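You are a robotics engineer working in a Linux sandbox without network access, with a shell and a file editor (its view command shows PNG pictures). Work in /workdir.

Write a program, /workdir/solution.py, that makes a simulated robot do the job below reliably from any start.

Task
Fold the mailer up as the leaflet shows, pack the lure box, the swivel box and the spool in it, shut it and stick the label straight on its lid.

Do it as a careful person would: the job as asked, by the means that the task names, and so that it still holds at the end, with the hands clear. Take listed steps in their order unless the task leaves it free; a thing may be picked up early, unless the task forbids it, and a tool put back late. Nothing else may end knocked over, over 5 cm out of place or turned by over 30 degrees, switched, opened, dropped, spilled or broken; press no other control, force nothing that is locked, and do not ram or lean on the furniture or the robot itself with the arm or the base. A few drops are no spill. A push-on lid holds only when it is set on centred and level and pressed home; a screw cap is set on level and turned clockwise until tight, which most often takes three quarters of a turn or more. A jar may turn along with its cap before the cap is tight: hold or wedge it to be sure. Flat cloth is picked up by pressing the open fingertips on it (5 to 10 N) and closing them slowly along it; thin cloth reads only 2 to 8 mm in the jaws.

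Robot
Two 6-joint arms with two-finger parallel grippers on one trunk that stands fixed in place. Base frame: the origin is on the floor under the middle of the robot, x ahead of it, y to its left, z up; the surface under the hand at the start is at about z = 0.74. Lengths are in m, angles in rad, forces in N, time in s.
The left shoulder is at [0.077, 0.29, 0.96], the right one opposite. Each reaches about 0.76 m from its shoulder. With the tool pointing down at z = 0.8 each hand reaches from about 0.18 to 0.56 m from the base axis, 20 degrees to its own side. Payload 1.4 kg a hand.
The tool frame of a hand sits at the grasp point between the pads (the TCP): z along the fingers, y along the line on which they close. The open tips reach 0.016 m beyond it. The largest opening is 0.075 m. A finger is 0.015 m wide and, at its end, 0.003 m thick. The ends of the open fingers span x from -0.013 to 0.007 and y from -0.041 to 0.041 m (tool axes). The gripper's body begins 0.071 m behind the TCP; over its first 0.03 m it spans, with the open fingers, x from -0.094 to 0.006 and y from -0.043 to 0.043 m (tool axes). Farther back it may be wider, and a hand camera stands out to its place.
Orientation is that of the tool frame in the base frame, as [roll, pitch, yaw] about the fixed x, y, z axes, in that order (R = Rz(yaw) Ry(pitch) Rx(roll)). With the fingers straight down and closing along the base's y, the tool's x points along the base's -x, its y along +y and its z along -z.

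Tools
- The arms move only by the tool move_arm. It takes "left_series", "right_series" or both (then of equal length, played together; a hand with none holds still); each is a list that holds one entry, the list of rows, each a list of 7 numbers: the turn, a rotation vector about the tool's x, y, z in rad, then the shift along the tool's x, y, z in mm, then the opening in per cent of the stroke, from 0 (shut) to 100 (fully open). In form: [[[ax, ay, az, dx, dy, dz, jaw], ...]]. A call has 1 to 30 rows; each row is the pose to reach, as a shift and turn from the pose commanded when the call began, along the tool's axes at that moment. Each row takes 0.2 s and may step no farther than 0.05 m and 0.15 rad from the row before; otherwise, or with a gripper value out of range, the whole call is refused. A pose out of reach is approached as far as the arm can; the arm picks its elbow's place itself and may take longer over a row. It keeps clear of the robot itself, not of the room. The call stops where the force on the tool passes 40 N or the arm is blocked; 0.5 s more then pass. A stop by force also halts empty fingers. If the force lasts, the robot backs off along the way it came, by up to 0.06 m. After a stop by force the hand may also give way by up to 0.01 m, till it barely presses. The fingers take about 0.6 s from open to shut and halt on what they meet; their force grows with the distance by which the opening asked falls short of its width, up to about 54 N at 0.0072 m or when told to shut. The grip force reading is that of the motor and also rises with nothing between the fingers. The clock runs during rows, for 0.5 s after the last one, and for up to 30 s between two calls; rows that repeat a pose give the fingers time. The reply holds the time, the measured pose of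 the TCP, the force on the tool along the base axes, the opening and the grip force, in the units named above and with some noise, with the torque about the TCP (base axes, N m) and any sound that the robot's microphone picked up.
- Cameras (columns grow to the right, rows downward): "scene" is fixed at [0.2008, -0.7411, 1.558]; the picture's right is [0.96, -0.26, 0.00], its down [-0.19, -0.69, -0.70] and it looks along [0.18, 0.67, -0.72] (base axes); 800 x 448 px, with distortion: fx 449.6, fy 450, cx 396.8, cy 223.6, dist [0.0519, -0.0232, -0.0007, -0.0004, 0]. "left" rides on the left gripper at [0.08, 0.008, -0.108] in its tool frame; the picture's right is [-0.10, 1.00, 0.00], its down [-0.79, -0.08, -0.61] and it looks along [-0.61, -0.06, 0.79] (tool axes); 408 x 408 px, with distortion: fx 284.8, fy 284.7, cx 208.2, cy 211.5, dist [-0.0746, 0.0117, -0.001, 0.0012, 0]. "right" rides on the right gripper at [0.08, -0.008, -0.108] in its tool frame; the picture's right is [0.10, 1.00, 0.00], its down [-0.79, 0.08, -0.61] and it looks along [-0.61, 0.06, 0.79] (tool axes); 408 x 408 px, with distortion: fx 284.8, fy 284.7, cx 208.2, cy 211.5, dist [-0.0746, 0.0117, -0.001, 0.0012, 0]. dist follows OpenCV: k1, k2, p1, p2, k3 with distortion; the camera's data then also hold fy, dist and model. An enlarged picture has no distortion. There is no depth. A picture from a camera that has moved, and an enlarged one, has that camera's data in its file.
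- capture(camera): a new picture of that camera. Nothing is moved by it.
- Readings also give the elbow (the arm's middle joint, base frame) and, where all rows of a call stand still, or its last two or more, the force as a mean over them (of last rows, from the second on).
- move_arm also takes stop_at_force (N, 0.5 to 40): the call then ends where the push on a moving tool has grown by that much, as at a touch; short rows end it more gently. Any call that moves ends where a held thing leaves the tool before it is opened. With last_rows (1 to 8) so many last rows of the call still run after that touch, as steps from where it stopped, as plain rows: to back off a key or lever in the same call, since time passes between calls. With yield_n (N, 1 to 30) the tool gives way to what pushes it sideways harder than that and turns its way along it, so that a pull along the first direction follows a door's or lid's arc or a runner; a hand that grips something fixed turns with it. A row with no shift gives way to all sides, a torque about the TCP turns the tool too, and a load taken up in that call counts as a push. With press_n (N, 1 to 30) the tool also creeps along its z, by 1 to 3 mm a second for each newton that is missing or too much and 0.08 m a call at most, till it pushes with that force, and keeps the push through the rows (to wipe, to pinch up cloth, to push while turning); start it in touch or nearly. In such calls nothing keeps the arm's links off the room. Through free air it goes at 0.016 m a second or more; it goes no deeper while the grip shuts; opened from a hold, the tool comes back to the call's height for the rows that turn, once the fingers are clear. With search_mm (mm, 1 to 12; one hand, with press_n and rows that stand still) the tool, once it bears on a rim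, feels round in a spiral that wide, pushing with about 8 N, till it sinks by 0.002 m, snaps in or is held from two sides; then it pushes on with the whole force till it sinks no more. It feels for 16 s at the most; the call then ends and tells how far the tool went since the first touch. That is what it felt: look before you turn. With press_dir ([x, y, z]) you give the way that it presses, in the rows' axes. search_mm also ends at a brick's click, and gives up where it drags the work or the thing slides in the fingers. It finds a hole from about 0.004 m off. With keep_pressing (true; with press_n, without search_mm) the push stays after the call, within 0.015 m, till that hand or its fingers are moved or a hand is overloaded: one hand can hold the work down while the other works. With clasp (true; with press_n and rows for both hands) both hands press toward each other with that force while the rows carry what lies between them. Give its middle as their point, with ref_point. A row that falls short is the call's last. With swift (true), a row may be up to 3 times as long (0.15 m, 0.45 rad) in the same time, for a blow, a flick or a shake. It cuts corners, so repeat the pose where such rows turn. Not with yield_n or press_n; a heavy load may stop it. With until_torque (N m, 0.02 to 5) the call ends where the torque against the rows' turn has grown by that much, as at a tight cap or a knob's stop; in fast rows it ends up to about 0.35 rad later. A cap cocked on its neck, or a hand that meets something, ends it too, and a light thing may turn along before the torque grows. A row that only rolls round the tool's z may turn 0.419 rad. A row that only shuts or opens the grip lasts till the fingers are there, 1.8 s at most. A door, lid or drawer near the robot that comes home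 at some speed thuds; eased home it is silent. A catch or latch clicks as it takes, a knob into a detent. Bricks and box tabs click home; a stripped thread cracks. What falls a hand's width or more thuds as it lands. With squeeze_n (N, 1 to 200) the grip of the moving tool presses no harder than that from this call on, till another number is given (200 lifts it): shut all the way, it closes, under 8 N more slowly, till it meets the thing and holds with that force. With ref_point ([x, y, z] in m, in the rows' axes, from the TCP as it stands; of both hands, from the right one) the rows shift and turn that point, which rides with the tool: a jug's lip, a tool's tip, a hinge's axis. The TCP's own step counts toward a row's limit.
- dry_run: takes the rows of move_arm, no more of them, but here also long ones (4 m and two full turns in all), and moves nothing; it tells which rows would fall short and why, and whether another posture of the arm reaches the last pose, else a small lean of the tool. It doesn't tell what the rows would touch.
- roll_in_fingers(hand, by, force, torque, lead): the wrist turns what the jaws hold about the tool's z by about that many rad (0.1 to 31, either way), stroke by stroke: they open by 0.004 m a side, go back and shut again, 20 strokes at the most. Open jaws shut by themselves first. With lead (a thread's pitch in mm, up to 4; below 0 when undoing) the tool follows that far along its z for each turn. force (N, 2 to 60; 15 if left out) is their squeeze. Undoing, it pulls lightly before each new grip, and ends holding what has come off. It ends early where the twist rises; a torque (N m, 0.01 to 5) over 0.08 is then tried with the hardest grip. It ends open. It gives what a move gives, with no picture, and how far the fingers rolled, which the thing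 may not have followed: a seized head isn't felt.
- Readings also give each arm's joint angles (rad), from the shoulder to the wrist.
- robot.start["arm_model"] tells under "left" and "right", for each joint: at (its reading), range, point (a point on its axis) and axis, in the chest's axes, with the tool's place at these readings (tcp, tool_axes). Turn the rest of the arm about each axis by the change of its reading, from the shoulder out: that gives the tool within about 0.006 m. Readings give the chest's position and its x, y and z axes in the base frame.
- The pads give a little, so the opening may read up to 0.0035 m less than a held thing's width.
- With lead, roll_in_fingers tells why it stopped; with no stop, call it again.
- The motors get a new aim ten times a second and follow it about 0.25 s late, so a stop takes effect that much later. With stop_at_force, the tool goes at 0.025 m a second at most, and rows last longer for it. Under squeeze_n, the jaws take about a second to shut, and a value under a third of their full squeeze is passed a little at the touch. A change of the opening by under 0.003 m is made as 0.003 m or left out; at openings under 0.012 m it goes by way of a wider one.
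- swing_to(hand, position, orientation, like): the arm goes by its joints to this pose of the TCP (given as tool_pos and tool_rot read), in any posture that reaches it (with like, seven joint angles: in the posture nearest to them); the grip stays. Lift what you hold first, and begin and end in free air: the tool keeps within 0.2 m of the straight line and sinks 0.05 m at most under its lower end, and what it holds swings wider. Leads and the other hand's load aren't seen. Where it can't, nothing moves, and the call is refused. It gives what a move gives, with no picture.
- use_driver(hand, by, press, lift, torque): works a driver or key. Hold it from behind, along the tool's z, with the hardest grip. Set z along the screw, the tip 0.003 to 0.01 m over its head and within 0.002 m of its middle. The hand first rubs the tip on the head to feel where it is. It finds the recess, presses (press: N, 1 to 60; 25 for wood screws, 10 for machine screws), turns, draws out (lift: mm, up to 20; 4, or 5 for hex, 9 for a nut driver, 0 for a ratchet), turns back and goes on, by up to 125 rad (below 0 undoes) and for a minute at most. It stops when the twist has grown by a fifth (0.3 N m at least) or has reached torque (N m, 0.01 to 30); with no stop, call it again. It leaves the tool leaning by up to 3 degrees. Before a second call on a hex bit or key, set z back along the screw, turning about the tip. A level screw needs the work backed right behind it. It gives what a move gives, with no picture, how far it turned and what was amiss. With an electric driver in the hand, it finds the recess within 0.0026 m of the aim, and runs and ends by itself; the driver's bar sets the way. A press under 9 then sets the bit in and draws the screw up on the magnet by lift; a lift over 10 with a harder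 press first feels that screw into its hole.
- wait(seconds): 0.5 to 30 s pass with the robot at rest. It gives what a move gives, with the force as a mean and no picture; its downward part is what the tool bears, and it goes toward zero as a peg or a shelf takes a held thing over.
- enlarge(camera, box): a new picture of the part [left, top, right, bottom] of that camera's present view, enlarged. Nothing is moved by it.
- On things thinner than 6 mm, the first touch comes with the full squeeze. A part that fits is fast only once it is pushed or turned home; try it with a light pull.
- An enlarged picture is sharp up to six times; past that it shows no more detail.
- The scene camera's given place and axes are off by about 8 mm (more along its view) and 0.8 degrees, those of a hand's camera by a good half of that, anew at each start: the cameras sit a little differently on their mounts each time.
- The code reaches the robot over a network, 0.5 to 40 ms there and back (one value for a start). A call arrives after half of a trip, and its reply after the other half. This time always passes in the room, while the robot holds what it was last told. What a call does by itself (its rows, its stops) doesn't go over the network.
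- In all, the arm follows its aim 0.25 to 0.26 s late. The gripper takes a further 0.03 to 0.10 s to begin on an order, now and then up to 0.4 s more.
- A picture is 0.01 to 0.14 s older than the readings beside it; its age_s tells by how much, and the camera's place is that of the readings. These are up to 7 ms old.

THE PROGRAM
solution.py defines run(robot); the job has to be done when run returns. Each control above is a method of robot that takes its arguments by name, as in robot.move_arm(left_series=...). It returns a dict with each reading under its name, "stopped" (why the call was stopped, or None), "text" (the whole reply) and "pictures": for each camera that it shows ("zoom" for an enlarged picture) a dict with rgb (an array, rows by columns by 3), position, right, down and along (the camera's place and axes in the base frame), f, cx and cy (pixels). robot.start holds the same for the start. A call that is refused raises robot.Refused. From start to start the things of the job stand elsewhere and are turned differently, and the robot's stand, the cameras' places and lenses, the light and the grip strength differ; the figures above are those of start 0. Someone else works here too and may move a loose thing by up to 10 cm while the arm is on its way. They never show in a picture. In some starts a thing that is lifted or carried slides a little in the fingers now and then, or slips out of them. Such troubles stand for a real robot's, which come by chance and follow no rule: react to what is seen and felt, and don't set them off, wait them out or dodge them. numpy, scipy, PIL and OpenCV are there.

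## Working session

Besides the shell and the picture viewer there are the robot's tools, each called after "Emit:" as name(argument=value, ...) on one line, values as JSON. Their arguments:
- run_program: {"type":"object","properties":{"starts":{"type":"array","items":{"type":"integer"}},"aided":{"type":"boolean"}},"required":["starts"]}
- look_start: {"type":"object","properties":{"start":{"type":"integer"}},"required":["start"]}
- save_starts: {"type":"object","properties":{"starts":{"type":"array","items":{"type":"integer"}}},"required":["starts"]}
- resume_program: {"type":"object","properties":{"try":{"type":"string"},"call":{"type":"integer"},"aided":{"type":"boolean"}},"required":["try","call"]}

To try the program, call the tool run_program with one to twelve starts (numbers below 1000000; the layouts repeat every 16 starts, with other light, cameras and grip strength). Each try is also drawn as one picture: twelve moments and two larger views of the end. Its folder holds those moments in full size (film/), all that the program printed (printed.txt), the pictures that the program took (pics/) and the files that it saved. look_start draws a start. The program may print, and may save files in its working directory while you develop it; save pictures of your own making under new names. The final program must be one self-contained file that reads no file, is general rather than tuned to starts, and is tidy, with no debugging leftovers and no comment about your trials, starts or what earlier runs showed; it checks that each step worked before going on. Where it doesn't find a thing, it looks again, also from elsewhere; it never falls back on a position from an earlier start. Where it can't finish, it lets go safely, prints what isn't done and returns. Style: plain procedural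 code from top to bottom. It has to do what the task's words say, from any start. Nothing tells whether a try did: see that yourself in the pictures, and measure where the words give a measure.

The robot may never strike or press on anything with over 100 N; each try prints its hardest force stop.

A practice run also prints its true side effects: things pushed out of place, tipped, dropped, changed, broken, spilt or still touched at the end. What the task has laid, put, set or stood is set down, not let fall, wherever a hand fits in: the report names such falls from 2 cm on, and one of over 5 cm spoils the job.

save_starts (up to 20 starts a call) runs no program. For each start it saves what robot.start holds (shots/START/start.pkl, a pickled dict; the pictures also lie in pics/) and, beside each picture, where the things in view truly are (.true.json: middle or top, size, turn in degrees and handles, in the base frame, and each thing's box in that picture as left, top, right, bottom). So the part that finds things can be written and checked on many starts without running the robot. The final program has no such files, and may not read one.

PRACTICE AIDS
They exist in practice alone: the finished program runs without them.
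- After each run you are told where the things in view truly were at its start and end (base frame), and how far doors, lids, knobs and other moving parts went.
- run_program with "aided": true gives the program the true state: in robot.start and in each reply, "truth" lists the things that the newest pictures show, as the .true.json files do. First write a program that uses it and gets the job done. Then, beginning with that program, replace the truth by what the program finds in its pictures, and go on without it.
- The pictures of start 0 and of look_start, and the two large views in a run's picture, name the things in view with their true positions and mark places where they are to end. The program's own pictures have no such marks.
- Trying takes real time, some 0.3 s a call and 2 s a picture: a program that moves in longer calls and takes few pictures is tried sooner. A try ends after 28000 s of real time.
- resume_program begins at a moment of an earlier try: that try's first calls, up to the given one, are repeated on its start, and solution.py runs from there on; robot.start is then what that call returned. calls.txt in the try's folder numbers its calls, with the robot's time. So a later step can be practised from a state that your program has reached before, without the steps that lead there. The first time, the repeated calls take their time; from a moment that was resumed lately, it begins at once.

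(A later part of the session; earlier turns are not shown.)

```bash
cd /workdir && cat src/60_fold.py src/65_pack.py
```

```text
# ---------------------------------------------------------------- folding the mailer up

# Holding the front wall: how far to the side, the hand's tilt, and how far up the wall.
DEEP, SHALLOW, PINCH_PRESS = (45, 33, 41), (28, 20, 52), 13
# Rolling a side over: on_side's figures from row to row.
ROLL = [(0, 13, 5, 73, 26, 0, 14, 15, 0), (4, 32, 12, 73, 26, 0, 16, 18, 0), (9, 60, 13, 73, 26, 0, 16, 26, 0),
        (12, 75, 14, 50, 0, 0, 12, 30, -4), (16, 91, 15, 50, 0, 0, 8, 33, -4), (22, 91, 45, 48, 0, 62, 0, 33, -4),
        (27, 91, 75, 48, 0, 62, 0, 30, -3), (31, 91, 100, 48, 0, 60, 0, 30, -2), (37, 91, 135, 48, 0, 47, 0, 30, -2),
        (43, 91, 165, 50, 0, 27, 0, 30, -2), (45, 90, 173, 50, 0, 21, 0, 30, -1.5)]


def lead(slope):
    """The angle at which a hand takes the front wall when that slopes by this angle."""
    return slope + ramp(slope, (30, 18), (55, 0))


def fork(h, slope, floor, radius, off, opening):
    """The pose with the outer fingertip `off` mm from the front wall, which slopes by one angle, the floor by the other."""
    x, tilt, _ = S['pinch'][h]
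    foot = swing([x, 47.5, 1.5], -EY, floor, 95)
    return at(h, swing(foot, -EY, slope, radius, off), 90, 90 - lead(slope), 90, tilt, 0.375 * opening)


def wall_pinch(h, angle):
    """The pose at which the hand that has taken the front wall holds it at this angle."""
    x, tilt, radius = S['pinch'][h]
    T = at(h, swing([x, -47.5, 1.5], -EY, angle, radius), 90, 90 - angle, 90, tilt)
    return S['held'][h] @ inv(S['box']) @ T


def behind_lid(h, angle, out=0, up=0):
    """The pose with the shut fingers behind the lid as it rises. They reach in past its wing."""
    yaw, dip, roll, radius, off = ramp(angle, (12, 20, 44, 10, 137, -15), (21, 19, 31, 15, 135, -15), (30, 11, 22, 28, 134, -13),
                                       (40, 4, 19, 42, 130, -12), (50, -4, 16, 58, 126, -11), (60, -12, 12, 78, 122, -10),
                                       (70, -18, 7, 88, 117, -9), (80, -20, 1, 90, 113, -7), (100, -24, -5, 90, 110, -6))
    yaw, dip, roll = np.radians([yaw, dip + out * dip / 240, roll])
    z = mirror(h, [-np.cos(dip) * np.cos(yaw), np.cos(dip) * np.sin(yaw), -np.sin(dip)])
    across = -SIDE[h] * unit(np.cross(UP, z))
    R = np.c_[across, np.cross(z, across), z] @ turn(2, -SIDE[h] * roll)
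    p = [61 + out, 47.5 + radius + (126 - radius) * min(out / 50, 1), off + up]
    return on('back', {'back': angle}, S['box'] @ frame(mirror(h, p) / 1000, R))


def behind_back_ear(h, angle, wall, off=0):
    heading, lean, gap = ramp(angle, (0, 164, 52, -9), (40, 163, 48, -6), (80, 160, 42, -4), (125, 150, 32, -3))
    wall += 11 * np.cos(np.radians(angle))
    rise, inward = swing(0, EY, wall, 1), swing(0, EY, wall, 0, 1)
    return at(h, swing(np.array([89.8, 47.5, 1.5]) + 24 * rise, EX, angle, 31, gap + off, inward), heading, lean, -90)


def before_front_ear(h, angle, wall, off=-5):
    rise, inward = swing(0, -EY, wall, 1), swing(0, -EY, wall, 0, 1)
    return at(h, swing(np.array([89.8, -47.5, 1.5]) + 45 * rise, EX, angle, 30, off, inward), 90, 90 - wall, 90, 38)


def on_side(h, outer, inner, radius, depth, width, lean, tilt, off):
    """The pose with the inner finger, `depth` from its tip, on the inner wall's outside, `radius` from its crease."""
    apex = swing(swing([93.2, -0.3 * depth, 1.5], EX, outer, 73.2), EX, outer + inner / 2, 6.7)
    T = at(h, swing(apex, EX, outer + inner, radius, off), 180, lean, -90, -tilt, width / 2 + 0.23 * depth)
    return backed(T, -depth)


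def on_back_wall():
    return at('right', [42, 102, 2], 178, 45)


def at_front_edge(angle, beyond=0):
    """The pose with the near fingertip at the blank's front edge, as that rises about the back wall's foot."""
    return at('left', swing([34, 47.5, 0], -EY, angle, 168 + beyond), 90, ramp(angle, (20, 10), (65, 30)), 90, finger=37.5)


def lift_front_edge():
    """A finger bears on the blank's front edge, low down, and carries it up by friction."""
    h, beyond = 'left', at_front_edge(0, 9)
    travel(h, raised(beyond, 45), jaw=100)
    go(h, raised(beyond, 8), rest=1)
    go(h, raised(beyond, -5), step=0.003, rest=1)
    felt, press = (miss(h)[2] - 5) * UP, 3 * (past_edge(S['box']) > 0)
    go(h, raised(beyond, felt[2]), push=-press * UP)
    go(h, raised(at_front_edge(0), felt[2]), step=0.002, push=along(h, 6 * EY - press * UP), rest=2)
    felt = along(h, felt + miss(h)[1] * EY) / 1000
    print('  bears', miss(h), felt*1000)
    angles = np.r_[0, 1, 3, 6, np.arange(10, 81, 5)]
    follow(h, [shifted(at_front_edge(a), felt) for a in angles],
           [swing(0, -EY, a, -ramp(a, (20, 6), (50, 3.6)), ramp(a, (0, -press), (1, 0), (14, 1.9))) for a in angles])
    print('  top', miss(h))
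    follow(h, [at_front_edge(a) for a in range(74, 30, -5)] + [shifted(at_front_edge(32, 18), along(h, [0.02, 0, 0.02]))],
           [0, 0, 0])


def tip_up_front():
    """Bend the flat blank at the back wall's foot, so that the front wall stays up in the air."""
    travel('right', raised(on_back_wall(), 40), jaw=0)
    hold('right', on_back_wall())
    for _ in range(5):
        lift_front_edge()
        S['tipped'], S['angles']['back'] = True, 20
        if look('left', 'back')[0] > 20:
            return
    raise Failed('the front edge could not be lifted')


def take_front_wall(h, slope, floor=0, pinch=DEEP):
    """Fork the front wall's edge and shut the fingers on it."""
    S['pinch'][h] = pinch
    below, opening = (-22, 80) if floor else (-20, 55)
    ready = fork(h, slope, floor, 94, below - 2, opening)
    travel(h, raised(ready, 45), jaw=opening)
    go(h, ready, step=0.012, rest=1)
    go(h, fork(h, slope, floor, pinch[2], below, opening), step=0.012, rest=1)
    openings = [j for j in (65, 50, 35, 22, 0, 0, 0, 0) if j < opening]
    follow(h, [fork(h, slope, floor, pinch[2], ramp(j, (0, -1), (35, -14), (opening, below)), j) for j in openings], jaw=openings)
    need(S['reply'][h + '_grip_width'] > 0.0008, 'the fingers missed the front wall')
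    S['wall'], S['held'][h] = lead(slope), S['box']


def turn_front_wall(h, angle):
    angles = np.linspace(S['wall'], angle, int(abs(angle - S['wall']) / 4) + 3)[1:]
    follow(h, [wall_pinch(h, t) for t in angles], [0, 0, -PINCH_PRESS])
    S['wall'] = S['angles']['front'] = angle


def release_front_wall(h):
    follow(h, [S['aim'][h]] * 5, [[0, 0, -4], [0, 0, 0]], jaw=[0, 0, 20, 35, 45])
    clear = backed(S['aim'][h], 96 - S['pinch'][h][2])
    go(h, clear, shifted(clear, along(h, [0.02, -0.02, 0.02])), step=0.015)
    travel(h, aside(h))


def hand_over(h, pinch=DEEP):
    """This hand takes the front wall from the other one."""
    take_front_wall(h, S['wall'], 0, pinch)
    turn_front_wall(h, S['wall'])
    release_front_wall(OTHER[h])


def fold_back_ear(h, wall):
    y = 47.5 + min(22 / np.tan(np.radians(wall)), 50)
    travel(h, at(h, [166, y - 22, 62], 160, 50, -90), jaw=0)
    go(h, at(h, [156, y, 6], 164, 52, -90), step=0.015, rest=1)
    go(h, at(h, [122, y, 6], 164, 52, -90), step=0.008)
    angles = np.arange(0, 126, 7)
    inward = swing(0, EY, wall, 0, 1)
    follow(h, [behind_back_ear(h, e, wall) for e in angles], [swing(0, EX, e, 0, ramp(e, (0, 0.5), (20, 3.4)), inward) for e in angles])
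    see('back ear top', h)
    follow(h, [behind_back_ear(h, e, wall, -5) for e in range(114, 50, -12)], [0, 0, 0])
    go(h, backed(S['aim'][h], 60))


def fold_front_ear(h, wall):
    T = before_front_ear(h, 0, wall, -16)
    travel(h, raised(backed(S['aim'][h], 30), 30), backed(T, 70), jaw=0)
    go(h, T, step=0.012)
    angles = np.arange(0, 176, 8)
    inward = swing(0, -EY, wall, 0, 1)
    follow(h, [before_front_ear(h, e, wall) for e in angles], [swing(0, EX, e, 0, ramp(e, (0, 0.5), (20, 3.7)), inward) for e in angles])
    see('front ear top', h)
    follow(h, [before_front_ear(h, e, wall, -10) for e in range(165, 70, -12)], [0, 0, 0])
    go(h, raised(backed(S['aim'][h], 40), 40))


def rock(h, start, end):
    """Tip the mailer, held by its front wall, so that the flap on its far side comes off the table."""
    pivot = S['held'][h] @ frame(mirror(h, [0.0932, 0, 0]))
    held = inv(pivot) @ wall_pinch(h, S['wall'])
    follow(h, [pivot @ frame(R=turn(1, -SIDE[h] * np.radians(a))) @ held for a in np.linspace(start, end, 6)[1:]],
           [0, 0, -1 if end else -PINCH_PRESS], rest=2)


def roll_side(h):
    """Raise the side flap, roll its inner wall over the ears and squeeze the walls together."""
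    T = on_side(h, *ramp(0, *ROLL))
    before = shifted(T, along(h, 0.018 * EX))
    travel(h, raised(before, 60), jaw=0)
    rock(OTHER[h], 0, 7)
    go(h, before, step=0.015, rest=1)
    go(h, T, step=0.004, push=along(h, -2 * EX), rest=2)
    rock(OTHER[h], 7, 0); see('scooped')
    path = [ramp(t, *ROLL) for t in range(1, 46)]
    forces = [swing(0, EX, p[0] + p[1], -ramp(t, (5, 2), (12, 0)), ramp(t, (0, 1.3), (16, 1.5), (19, 3.5), (39, 3.5), (45, 1)))
              for t, p in enumerate(path, 1)]
    follow(h, [on_side(h, *p) for p in path], forces, [p[4] / 0.75 for p in path], rest=0)
    T = on_side(h, 90, 180, 50, 0, 9.7, 0, 30, -1.5)
    go(h, T, jaw=0, push=np.zeros(3), rest=4)
    need(0.007 < S['reply'][h + '_grip_width'] < 0.0105, 'the side did not fold flat')
    for squeeze, drag in ((9, 19), (15, 27)):
        go(h, T, rest=3, squeeze_n=squeeze)
        follow(h, [T] * 6, -np.linspace(drag / 3, drag, 6)[:, None] * UP, rest=1)
        clicked = 'click' in S['reply']['text']
        see('dragged', h); print(clicked, miss(h))
        if clicked:
            break
    move(h, raised(T, -8), push=np.zeros(3))
    go(h, S['aim'][h], jaw=40, rest=3, squeeze_n=200)
    go(h, raised(backed(S['aim'][h], 45), 38))
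    return clicked


def raise_back_wall(h, start):
    """Lift the wing, reach under it and swing the lid up, with the back wall, until the ears lock in the side walls."""
    start = min(start, 66)
    T, lift = behind_lid(h, start, 70, -5), ramp(start, (22, 42), (45, 12), (60, 0))
    travel(h, raised(backed(T, 60), 60), jaw=0)
    go(h, backed(T, 40), T, behind_lid(h, start, 52, lift), behind_lid(h, start, 22, lift / 4), behind_lid(h, start - 1), step=0.012)
    see('under', h); print(miss(h))
    angles = np.r_[np.arange(start, 58, 4), np.arange(max(start, 60), 99, 2)]
    follow(h, [behind_lid(h, t) for t in angles],
           [swing(0, EY, t, 0, ramp(t, (start, 1), (start + 8, 2.6), (76, 2.6), (86, 6))) for t in angles])
    see('back top'); print(miss(h))
    go(h, behind_lid(h, 86), push=np.zeros(3))
    travel(h, at(h, [175, 58, 125], 178, 62, -75))


def fold_ears(h):
    back, front = ('back ear', -SIDE[h]), ('front ear', -SIDE[h])
    wall, = look(h, 'back')
    todo = [back, front]
    for _ in range(3):
        if back in todo:
            fold_back_ear(h, wall)
            S['angles'][back] = 65
        if front in todo:
            fold_front_ear(h, S['wall'])
            S['angles'][front] = 90
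        wall, *ears = look(h, 'back', back, front)
        todo = [name for name, angle, least in zip((back, front), ears, (45, 60)) if angle < least]
        if not todo:
            return
    raise Failed('an ear does not stay folded')


def fold_side(h):
    s = -SIDE[h]
    clicked = roll_side(h)
    S['angles'].update({('outer', s): 90, ('top', s): 83, ('inner', s): 97, ('front ear', s): 90})
    need(clicked, 'a side wall did not click home')


def fold_up():
    tip_up_front()
    mark('V')
    take_front_wall('left', S['angles']['back'], S['angles']['back'])
    stand_aside('right')
    go('left', wall_pinch('left', S['wall']), push=-6 * UP, step=0.008, rest=1)
    S['tipped'], S['angles']['back'] = False, 30
    turn_front_wall('left', 82)
    mark('P')
    fold_ears('right')
    hand_over('right')
    mark('H1')
    fold_ears('left')
    turn_front_wall('right', 90)
    mark('E2')
    fold_side('left')
    look('left', 'back')
    hand_over('left')
    look('right', 'back')
    mark('H2')
    fold_side('right')
    wall, = look('right', 'back')
    for _ in range(3):
        raise_back_wall('right', wall)
        S['angles'].update({'back': 88, ('wing', 1): 20, ('back ear', -1): 90, ('back ear', 1): 90})
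        wall, _ = look('right', 'back', ('wing', 1))
        if wall > 83:
            travel('right', aside('right'))
            release_front_wall('left')
            return
    raise Failed('the back wall does not stand')


# ---------------------------------------------------------------- packing

def packing_pose(name):
    """The two small items lie side by side on the floor, the lure box on top of them."""
    if name == 'lure box':
        return at('left', [0, 3, 32], 180, PACK_LEAN[name], 0, -7)
    return at('left', [31 if name == 'swivel box' else -28, 6, 17], 90, PACK_LEAN[name])


def is_packed(name):
    heading = np.degrees(yaw_of(S['box']))
    pic = view('left', put(S['box'], [0, -0.01, 0.02]), heading + np.array([15, 30, 45]), (10, 18, 26), 0.37, 0.55)
    inside = shade(pic, [put(S['box'], block((-80, 80), (-42, 42), (10, 35)))])
    area = np.sum((colour_of(pic, name) > 0.5) & (inside > 0))
    print('  packed', name, area)
    return area > 80


def carry_in(name):
    """Carry the item low, in front of the lid and its wings, over the side wall and down."""
    h, goal = 'left', packing_pose(name)
    over = raised(goal, 125 - 1000 * (goal[2, 3] - TABLE))
    gate = shifted(over, along(h, [0.26, -0.02, 0]))
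    go(h, raised(S['aim'][h], 45))
    travel(h, raised(gate, -65))
    go(h, gate, shifted(over, along(h, [0, -0.02, 0])), raised(goal, 75), rest=1)
    go(h, goal, step=0.008, rest=1)
    grip(h, (SIZES[name][1] + 9) / 0.75, squeeze_n=200)
    go(h, raised(goal, 70), shifted(over, along(h, [0, -0.02, 0])), step=0.015)
    go(h, gate)


def pack(name):
    S['place']['open mailer'] = S['box']
    for _ in range(5):
        margin, yaw, figures = choose_grasp(name)
        if margin < 0.005 or figures[1:] != (0, 0) or abs(figures[0] - PACK_LEAN[name]) > 12:
            set_aside(name, distances_from([put(S['box'], block((-200, 200), (-200, 100), (0,)))]))
        else:
            S['place'][name] = S['place'][name] @ flat(0, 0, yaw, 0)
            if pick(name, figures) is not None:
                try:
                    carry_in(name)
                except Failed:
                    grip('left', opening_for(name), squeeze_n=200)
                    go('left', raised(S['aim']['left'], 1000 * (TABLE + 0.14 - S['aim']['left'][2, 3])))
                if is_packed(name):
                    travel('left', aside('left'))
                    del S['place'][name], S['place']['open mailer']
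                    return
        S['place'][name] = seek('left', name, near=S['place'][name])
    raise Failed(f'the {name} could not be packed')
```

```bash
cd /workdir && cat src/70_shut.py src/75_label.py dev/dbg.py dev/e40.py
```

```text
# ---------------------------------------------------------------- shutting the mailer

# Folding a wing: the front fingertip's place (x, y) and the opening, from row to row.
WING = [(0, 126, 60, 0), (3, 126, 48, 0), (6, 123, 32, 0), (9, 114, 17, 17), (12, 100, 6, 45), (15, 85, 2, 52),
        (18, 70, 4, 48), (21, 56, 12, 39), (24, 46, 22, 28), (27, 39, 31, 19), (29, 37, 34, 16)]


def on_wing(h, x, y, width):
    return at(h, [x, y + width / 2, 120], 180, 62)


def fold_wing(h):
    """Sweep the wing round and squeeze it flat against the lid, so that it springs back to a right angle."""
    T = on_wing(h, 126, 64, 0)
    travel(h, shifted(T, along(h, [0.05, 0, 0.01])), jaw=0)
    go(h, T)
    path = [ramp(t, *WING) for t in range(30)]
    forces = [swing(0, EX, np.degrees(np.arctan2(50 - y, x - 82)), 0, ramp(t, (2, 0), (5, 3), (19, 3), (26, 0)), -EY)
              for t, (x, y, _) in enumerate(path)]
    follow(h, [on_wing(h, *p) for p in path], forces, [p[2] / 0.75 for p in path], rest=2)
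    see('wing', h); print(miss(h), S['reply'][h+'_grip_width'])
    path = [(36, 30, 22), (46, 10, 43), (62, -6, 60), (85, -16, 70), (110, -16, 70)]
    follow(h, [on_wing(h, *ramp(t, *[(k, *p) for k, p in enumerate(path)])) for t in np.arange(0, 4.1, 0.5)],
           jaw=[ramp(t, *[(k, p[2] / 0.75) for k, p in enumerate(path)]) for t in np.arange(0, 4.1, 0.5)], rest=0)


def tuck_pinch(h, angle):
    return on('tuck', {'back': 90, 'lid': angle / 12, 'tuck': angle}, at(h, [45, 246, 1.5], 225, 90, -90))


def bend_tuck(h):
    T = tuck_pinch(h, 0)
    travel(h, backed(T, 65), jaw=50)
    go(h, T, rest=1)
    go(h, T, jaw=0, rest=3)
    see('pinched', h); print(miss(h), S['reply'][h+'_grip_width'])
    top = max(t for t in range(60, 84, 2) if t == 60 or room(h, tuck_pinch(h, t)) > 0.06)
    follow(h, [tuck_pinch(h, t) for t in np.linspace(0, top, 17)], np.linspace([0, 0, -3], [0, 0, -6], 17))
    see('tuck', h); print(top, miss(h))
    follow(h, [tuck_pinch(h, t) for t in np.linspace(top, 42, 6)], [0, 0, -2])
    go(h, S['aim'][h], jaw=40, push=np.zeros(3), rest=3)
    go(h, backed(S['aim'][h], 70))


def astride(h, lid, tuck, lean):
    """The pose and the opening (mm) with the near fingertip on the tuck flap and the far one on or behind the lid."""
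    angles = {'back': 90, 'lid': lid, 'tuck': tuck}
    near = 1000 * put(panel('tuck', angles), [0.015, 0.2124 + ramp(lid, (20, 0.044), (55, 0.036)), -0.001])
    face, across = panel('lid', angles), swing(0, EY, lean, 1)
    width = max((1000 * face[:3, 3] - near) @ face[:3, 2] / (across @ face[:3, 2]), ramp(tuck, (75, 70), (112, 35)))
    return at(h, near + across * width / 2, 90, lean, 90, 25), width


def on_lid(h, lid, lean, width):
    """The pose with the far fingertip on the lid."""
    spot = 1000 * put(panel('lid', {'back': 90, 'lid': lid}), [0.015, 0.181, -0.001])
    return at(h, spot - swing(0, EY, lean, width / 2), 90, lean, 90, 25)


def tuck_in(h, lid, tuck):
    """Curl the tuck flap under the lid and lower both until the flap hooks behind the front wall."""
    knots = [(0, lid, tuck - 8, 10, 0, 0), (2, lid + 1, tuck, 10, 0, 0), (6, 8, 55, 10, 0.6, 3), (10, 7, 75, 10, 2.4, 6),
             (15, 7, 100, 10, 2.4, 5.5), (19, 10, 120, 12, 1.2, 4.5), (24, 36, 124, 18, 0, 4.5), (29, 58, 121, 24, 0, 4)]
    path = [ramp(t, *knots) for t in range(30)]
    poses, widths = zip(*[astride(h, *p[:3]) for p in path])
    travel(h, raised(poses[0], 40), jaw=widths[0] / 0.75)
    go(h, poses[0])
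    follow(h, poses, [[0, p[3], -p[4]] for p in path], np.array(widths) / 0.75, rest=0)
    see('in'); print(miss(h), S['reply'][h+'_grip_width'])
    steps = np.array([4, 9, 16, 24, 30])
    follow(h, [shifted(poses[-1], along(h, [0, -0.55 * d, 0.35 * d]) / 1000) for d in steps], [0, 0, 0],
           np.minimum(100, (widths[-1] + steps) / 0.75))
    see('hooked'); print(miss(h), S['reply'][h+'_grip_width'])


def press_lid(h):
    angles = np.arange(53, 94, 4)
    follow(h, [on_lid(h, a, 24, 75) for a in angles], [-ramp(a, (53, 2), (62, 7), (92, 12)) * UP for a in angles], 100, rest=2)
    see('down'); print(miss(h))
    let_go(h, 50)


def shift_mailer(h, poses, yaws):
    """This hand, which holds the front wall, slides the mailer to where there is most room for these poses."""
    grasp = inv(S['box']) @ S['aim'][h]
    poses = poses + [(h, S['aim'][h], 0), (h, backed(S['aim'][h], 55), 45)]
    goal = best_place(poses, S['angles'], yaws, cost=lambda M: 4 * np.linalg.norm(M[:2, 3] - S['box'][:2, 3]))
    print('shift', goal[:2, 3] * 1000, np.degrees(yaw_of(goal)))
    go(h, S['aim'][h], push=np.zeros(3), rest=1)
    follow(h, [M @ grasp for M in line(S['box'], goal, 0.01, 0.05)])
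    S['held'][h], S['box'] = goal @ inv(S['box']) @ S['held'][h], goal
    turn_front_wall(h, 90)


def shutting_poses():
    h = 'left'
    poses = [backed(tuck_pinch(h, 0), 65), tuck_pinch(h, 0), tuck_pinch(h, 75), raised(astride(h, 6, 25, 10)[0], 40),
             astride(h, 10, 120, 12)[0], on_lid(h, 92, 24, 75)]
    T = label_pinch(S['box'] @ LABEL_SPOT, 30, 40)
    return [(h, P, 80) for P in poses] + [('right', P, 20) for P in (T, raised(T, 80), backed(T, 40))]


def fold_wings():
    for h, holder, pinch in (('right', 'left', DEEP), ('left', 'right', SHALLOW)):
        wing = ('wing', -SIDE[h])
        look(holder, doubt=1.5)
        take_front_wall(holder, 90, 0, pinch)
        turn_front_wall(holder, 90)
        shift_mailer(holder, [(h, on_wing(h, *p), 50) for p in ((176, 64, 0), (100, 6, 45), (37, 34, 16))]
                     + [(h, fork(h, 90, 0, 96, -21, 55), 55)], (-96, -84))
        look(h, 'back')
        for _ in range(3):
            fold_wing(h)
            S['angles'][wing] = 88
            if look(h, 'back', wing)[1] > 75:
                break
        travel(h, aside(h))
        if holder == 'right':
            mark('W')
            shift_mailer(holder, shutting_poses(), (-80, -68, -56))
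        release_front_wall(holder)


def shut_lid():
    h = 'left'
    look(h, 'lid', doubt=1.5)
    bend_tuck(h)
    S['angles'].update(lid=6, tuck=35)
    lid, tuck = look(h, 'lid', 'tuck')
    mark('T')
    tuck_in(h, lid, tuck)
    press_lid(h)
    S['angles'].update({'lid': 90, 'tuck': 90, ('wing', -1): 90, ('wing', 1): 90})
    need(look(h, 'lid', doubt=1.5)[0] > 84, 'the lid is not shut')


# ---------------------------------------------------------------- the label

LABEL_SPOT = frame([0.012, 0, 0.0745])


def label_pinch(L, across, dip, z=7):
    """The right hand's pose with its fingers over and under the near edge of a label that lies at L."""
    R = turn(0, -np.radians(dip)) @ turn(2, np.radians(90 + across)) @ turn(1, -np.pi / 2) @ turn(2, -np.pi / 2)
    return L @ frame([0, -0.021, z / 1000], R @ np.diag([-1.0, 1, -1]))


def take_label():
    """Pinch the label's free edge and twist it off its backing. Returns the angles of the pinch."""
    h = 'right'
    for _ in range(4):
        L = S['place']['feeder'] = seek(h, 'label', FEEDER_TOP, S['place']['feeder'])

        def ease(angles):
            T = label_pinch(L, *angles, 5)
            return (min(0.03, *(reach(h, P) for P in (T, backed(T, 40), raised(T, 60))))
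                    - 0.0002 * (abs(angles[0] - 22) + 2 * angles[1]))

        ranked = sorted(product(range(2, 63, 10), (35, 45, 55)), key=ease, reverse=True)
        angles = next((a for a in ranked[:6] for T in [label_pinch(L, *a, 5)]
                       if reachable(h, [raised(backed(T, 40), 40), backed(T, 28), T, raised(T, 110)])), ranked[0])
        T = label_pinch(L, *angles, 5)
        travel(h, raised(backed(T, 40), 40), jaw=35)
        go(h, backed(T, 28), rest=1)
        go(h, T, step=0.01, rest=1)
        width = grip(h, 0)
        print('  label', angles, width, miss(h)); snap2('pinch', h)
        if width < 0.001:
            T = frame(hand(h)[:3, 3], T[:3, :3])
            for twists in ((-3, -6, -8, -10, -12), (-8, -14, -17, -20)):
                follow(h, [frame(T[:3, 3], L[:3, :3] @ turn(1, np.radians(a)) @ L[:3, :3].T @ T[:3, :3])
                           for a in np.repeat(twists, 2)], [[0, 0, 1.5], [0, 0, 3]])
                go(h, raised(S['aim'][h], 12), step=0.004, push=np.zeros(3), rest=1)
                print('  twisted', miss(h)); snap2('twisted', h)
                if miss(h)[2] > -6:
                    go(h, raised(T, 110))
                    snap2('up', h)
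                    return angles
        go(h, T, push=np.zeros(3), jaw=35, rest=3)
        go(h, backed(T, 30), raised(backed(T, 40), 60))
    raise Failed('the label did not come off the feeder')


def see_label():
    """Where the label lies on the lid, in the mailer's frame, or None."""
    look('left')
    T = find_best([S['picture']], 'label', TABLE + 0.076)
    if T is None:
        return None
    T = inv(S['box']) @ T
    print('  label at', T[:3, 3] * 1000, np.degrees(wrap(yaw_of(T), np.pi)))
    return flat(*T[:2, 3], wrap(yaw_of(T), np.pi), LABEL_SPOT[2, 3])


def dab(h, x, y):
    T = at(h, [x, y, 75], 150, 25)
    follow(h, line(S['aim'][h], raised(T, 10)) + [raised(T, 4), T, T, T, T, raised(T, 4), raised(T, 10)],
           [[0, 0, 0]] * (len(line(S['aim'][h], raised(T, 10))) + 2) + [[0, 0, -8]] * 3 + [[0, 0, 0]], rest=0)


def stick_label():
    h = 'right'
    travel('left', aside('left'))
    angles = take_label()
    mark('L')
    T = label_pinch(S['box'] @ LABEL_SPOT, *angles)
    travel(h, raised(T, 105))
    for _ in range(3):
        go(h, raised(T, 14))
        go(h, T, step=0.004, rest=1)
        seen = see_label()
        if seen is None or abs(yaw_of(seen)) < 0.02 and np.abs(seen - LABEL_SPOT)[:2, 3].max() < 0.005:
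            break
        go(h, raised(T, 14), step=0.006)
        T = S['box'] @ LABEL_SPOT @ inv(S['box'] @ seen) @ T
    mark('D')
    spot = at('left', [-1000 * LABEL_SPOT[0, 3] + 4, 12, 75], 175, 40)
    travel('left', raised(spot, 50), jaw=0)
    hold('left', spot, 8)
    T = shifted(T, 0.007 * T[:3, 1] * np.sign(T[2, 1]))
    follow(h, [T] * 4, jaw=19)
    go(h, shifted(T, along(h, -0.038 * EY)), step=0.004)
    go(h, raised(backed(S['aim'][h], 20), 60))
    travel(h, aside(h))
    let_go('left', 14)
    for y, x in product((22, 0, -22), (-25, 0, 25)):
        dab('left', x - 1000 * LABEL_SPOT[0, 3], y)
    go('left', raised(S['aim']['left'], 50))
    seen = see_label()
    need(seen is not None and abs(yaw_of(seen)) < 0.1, 'the label is not straight on the lid')

# ======================= development only
import signal, pickle, time, os, sys, json, traceback
np.set_printoptions(precision=1, suppress=True, linewidth=170)
LOG=[]
class Spy:
    def __init__(s, robot, n=0): s.r=robot; s.start=robot.start; s.Refused=robot.Refused; s.n=n; s.truth={}; s.eat(robot.start)
    def eat(s,r):
        s.fresh=set()
        for t in r.get('truth',[]): s.truth[t['name']]=t; s.fresh.add(t['name'])
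    def __getattr__(s,name):
        def f(**k):
            r=getattr(s.r,name)(**k); s.n+=1; s.eat(r)
            LOG.append(dict(n=s.n,name=name,args={a:b for a,b in k.items() if 'series' not in a},r={a:b for a,b in r.items() if a!='pictures'},order={h:S['order'][h].copy() for h in HANDS},aim={h:S['aim'][h].copy() for h in HANDS},pics=r.get('pictures')))
            odd=[x for x in r['text'].split('\n') if 'reach' in x or 'sound' in x or 'heard' in x]
            if r.get('stopped') or odd: print('  !',s.n,r.get('stopped'),odd)
            return r
        return f
SHORT={'front wall':'F','back wall':'B','lid':'Lid','tuck flap':'Tuck'}
for a,b in (('left','l'),('right','r')):
    SHORT.update({a+' front ear':b+'fe',a+' back ear':b+'be',a+' outer wall':b+'O',a+' wall top':b+'T',a+' inner wall':b+'I',a+' lid wing':b+'W'})
def true_box():
    m=S['robot'].truth['mailer']; return flat(*m['centre'][:2],np.radians(m['yaw']))
def say(tag):
    R=S['robot']; m=R.truth.get('mailer')
    s=' '.join(f"{v}{'' if 'mailer '+k in R.fresh else '~'}={R.truth['mailer '+k]['now']:.0f}" for k,v in SHORT.items() if 'mailer '+k in R.truth and abs(R.truth['mailer '+k]['now'])>0.7 and v not in S.get('mute',()))
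    print(f"[{R.n}] {tag}:",(f"M({m['centre'][0]*1000:.0f},{m['centre'][1]*1000:.0f},{m['centre'][2]*1000:.0f},y{m['yaw']:.0f},t{m['tilt']})" if m else ''),s)
def lag(h): 
    M=S.get('box',np.eye(4)); return (M[:3,:3].T@(hand(h)[:3,3]-S['aim'][h][:3,3])*1000).round(1)
def peek(cam='scene'): return S['robot'].capture(camera=cam)['pictures'][cam]
def snap(name,r=0.17,c=None):
    if 'sc2' not in S: p=peek(); S['sc2']=dict(p,T=frame(p['position'],np.c_[p['right'],p['down'],p['along']]))
    p=S['sc2']; c=S['box'][:3,3]+[0,0,0.04] if c is None else c; u=project(p,c); w=r*p['f']/np.linalg.norm(c-p['T'][:3,3])
    z=S['robot'].enlarge(camera='scene',box=[int(b) for b in [max(0,u[0]-w*1.5),max(0,u[1]-w*.85),min(799,u[0]+w*1.5),min(447,u[1]+w*.85)]])['pictures']['zoom']
    cv2.imwrite(f"s{S['robot'].n:03d}_{name}.png",z['rgb'][...,::-1]); return z
def mark(name):
    pickle.dump(dict(n=S['robot'].n,truth=S['robot'].truth,S={k:v for k,v in S.items() if k!='robot'}),open(f'state_{name}.pkl','wb')); print('==',name,S['robot'].n,round(S['reply']['time']))
def resume(robot,path):
    d=pickle.load(open(path,'rb')); S.update(d['S']); S['robot']=Spy(robot,d['n']); S['robot'].truth={**d['truth'],**S['robot'].truth}
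def guarded(body,seconds):
    def ring(*a): raise TimeoutError('watchdog')
    signal.signal(signal.SIGALRM,ring); signal.alarm(seconds)
    try: body()
    except Exception: traceback.print_exc(file=sys.stdout)
    finally:
        signal.alarm(0); pickle.dump(LOG,open('log.pkl','wb'))
def force(h): return (S['box'][:3,:3].T@S['reply'][h+'_contact_force']).round(1)
KEYS={'front':'front wall','back':'back wall','lid':'lid','tuck':'tuck flap'}
for s_,n_ in ((-1,'left'),(1,'right')):
    KEYS.update({('front ear',s_):n_+' front ear',('back ear',s_):n_+' back ear',('outer',s_):n_+' outer wall',('top',s_):n_+' wall top',('inner',s_):n_+' inner wall',('wing',s_):n_+' lid wing'})
def true_angles():
    t=S['robot'].truth; return {k:t['mailer '+v]['now'] for k,v in KEYS.items() if 'mailer '+v in t}
def pt(name,p,a): return put(panel(name,a),np.array(p)/1000)*1000
def dry(paths):
    ser={}
    for h,p in paths.items():
        st=TO_TIP@inv(forward(h,S['order'][h])); 
        ser[h+'_series']=[[[*map(float,rotvec(D)),*map(float,1000*D[:3,3]),float(S['jaw'][h])] for D in [st@T@inv(TO_TIP) for T in p]]]
    return S['robot'].r.dry_run(**ser)['text']
def two(p,heading,lean,side,roll,off=(0,0,0)):
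    """lean toward heading, then lean by side (deg) toward heading+90"""
    R=turn(2,np.radians(heading))@turn(1,-np.radians(lean))@turn(0,np.radians(side))@turn(2,np.radians(roll))@np.diag([-1.0,1,-1])
    return S['box']@frame(np.array(p)/1000,R)@frame(-np.array(off)/1000)
def both(stops,step=0.02,rest=1,**k):
    paths={h:[] for h in stops}; cur={h:S['aim'][h] for h in stops}
    for i in range(len(next(iter(stops.values())))):
        n=max(len(line(cur[h],stops[h][i],step)) for h in stops)
        for h in stops:
            A,B=cur[h],stops[h][i]; v,d=rotvec(inv(A)@B),B[:3,3]-A[:3,3]
            paths[h]+=[frame(A[:3,3]+d*j/n,A[:3,:3]@cv2.Rodrigues(v*j/n)[0]) for j in range(1,n+1)]; cur[h]=B
    return play({h:p+p[-1:]*rest for h,p in paths.items()},**k)
def tbox():
    m=S['robot'].truth['mailer']; return shifted(true_box()@frame([0,0.0475*(np.cos(np.radians(m['tilt']))-1),0]),[-0.0015,-0.0035,0])
def rebox(): peek(); S['box']=tbox()
def see(tag,cam='scene',box=False):
    peek(cam); say(tag); a=true_angles()
    if box: S['box']=tbox()
    return a
def rel(h,name):
    T=inv(tbox()@panel(name,true_angles()))@hand(h); print('   tip',h[0],'on',name,T[:3,3]*1000,'z',T[:3,2].round(2)*100,'w',S['reply'][h+'_grip_width'])
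def report_fit(pic,free,state,share):
    R=S['robot']
    if not hasattr(R,'n'): return
    M,ang=state; t=true_angles(); out=''
    if 'mailer' in R.truth and 'C' in S:
        d=inv(M)@S['C']@true_flat(); out=f"err({d[0,3]*1000:.0f},{d[1,3]*1000:.0f},{np.degrees(yaw_of(d)):.1f})"
    print(f"  [{R.n}] look {pic['camera'][0]} {share:.2f} M({M[0,3]*1000:.0f},{M[1,3]*1000:.0f},{np.degrees(yaw_of(M)):.0f})",out,' '.join(f"{SHORT[KEYS[k]]}={ang[k]:.0f}/{t.get(k,-99):.0f}" for k in free))
    im=cv2.resize(pic['rgb'],None,fx=1.5,fy=1.5)[...,::-1].copy()
    for X in mailer_solids(M,ang): cv2.polylines(im,[cv2.convexHull(np.int32(8*(1.5*project(pic,X)+.25)))],True,(255,0,0),1,cv2.LINE_AA,3)
    cv2.imwrite(f'look{R.n:03d}.jpg',im)
    pickle.dump((dict(pic),free,{k:S[k] for k in ('box','angles','tipped')},t),open(f'look{R.n:03d}.pkl','wb'))
def true_flat():
    m=S['robot'].truth['mailer']; return true_box()@frame([0,0.0475*(np.cos(np.radians(m['tilt']))-1)*bool(S.get('tipped')),0])
def snap2(name,h):
    p=picture(h); cv2.imwrite(f"s{S['robot'].n:03d}_{name}.jpg",p['rgb'][...,::-1])
def stages(robot,first=None,last=None,path=None):
    def cal():
        S['overview']=calibrate()
        if 'mailer' in S['robot'].truth: S['C']=S['box']@inv(true_box())
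    def ready(): make_ready(S.pop('overview'))
    def packing():
        for n in ITEMS: pack(n)
    def end():
        for h in HANDS: travel(h,parked(h))
    steps=[('cal',cal),('ready',ready),('fold',fold_up),('pack',packing),('wings',fold_wings),('shut',shut_lid),('label',stick_label),('end',end)]
    names=[n for n,_ in steps]
    def body():
        resume(robot,path) if path else begin(Spy(robot))
        for n,f in steps[names.index(first or 'cal'):names.index(last or 'end')+1]:
            try: f()
            except Failed as e:
                print('FAILED',n,e,[f'{x.name}:{x.lineno}' for x in traceback.extract_tb(e.__traceback__)[1:]]); snap2('fail','left'); snap2('fail','right'); say('fail'); return
            mark(n)
    out=sys.stdout; sys.stdout=open('out.txt','w',buffering=1); t0=time.time()
    try: guarded(body,3300)
    finally: sys.stdout=out
    L=open('out.txt').read().split('\n'); print(round(time.time()-t0),'s;',' | '.join([l for l in L if l.startswith('==')][-1:]+[l[:230] for l in L if 'FAILED' in l or 'Error' in l]))
def run(robot): stages(robot)
```

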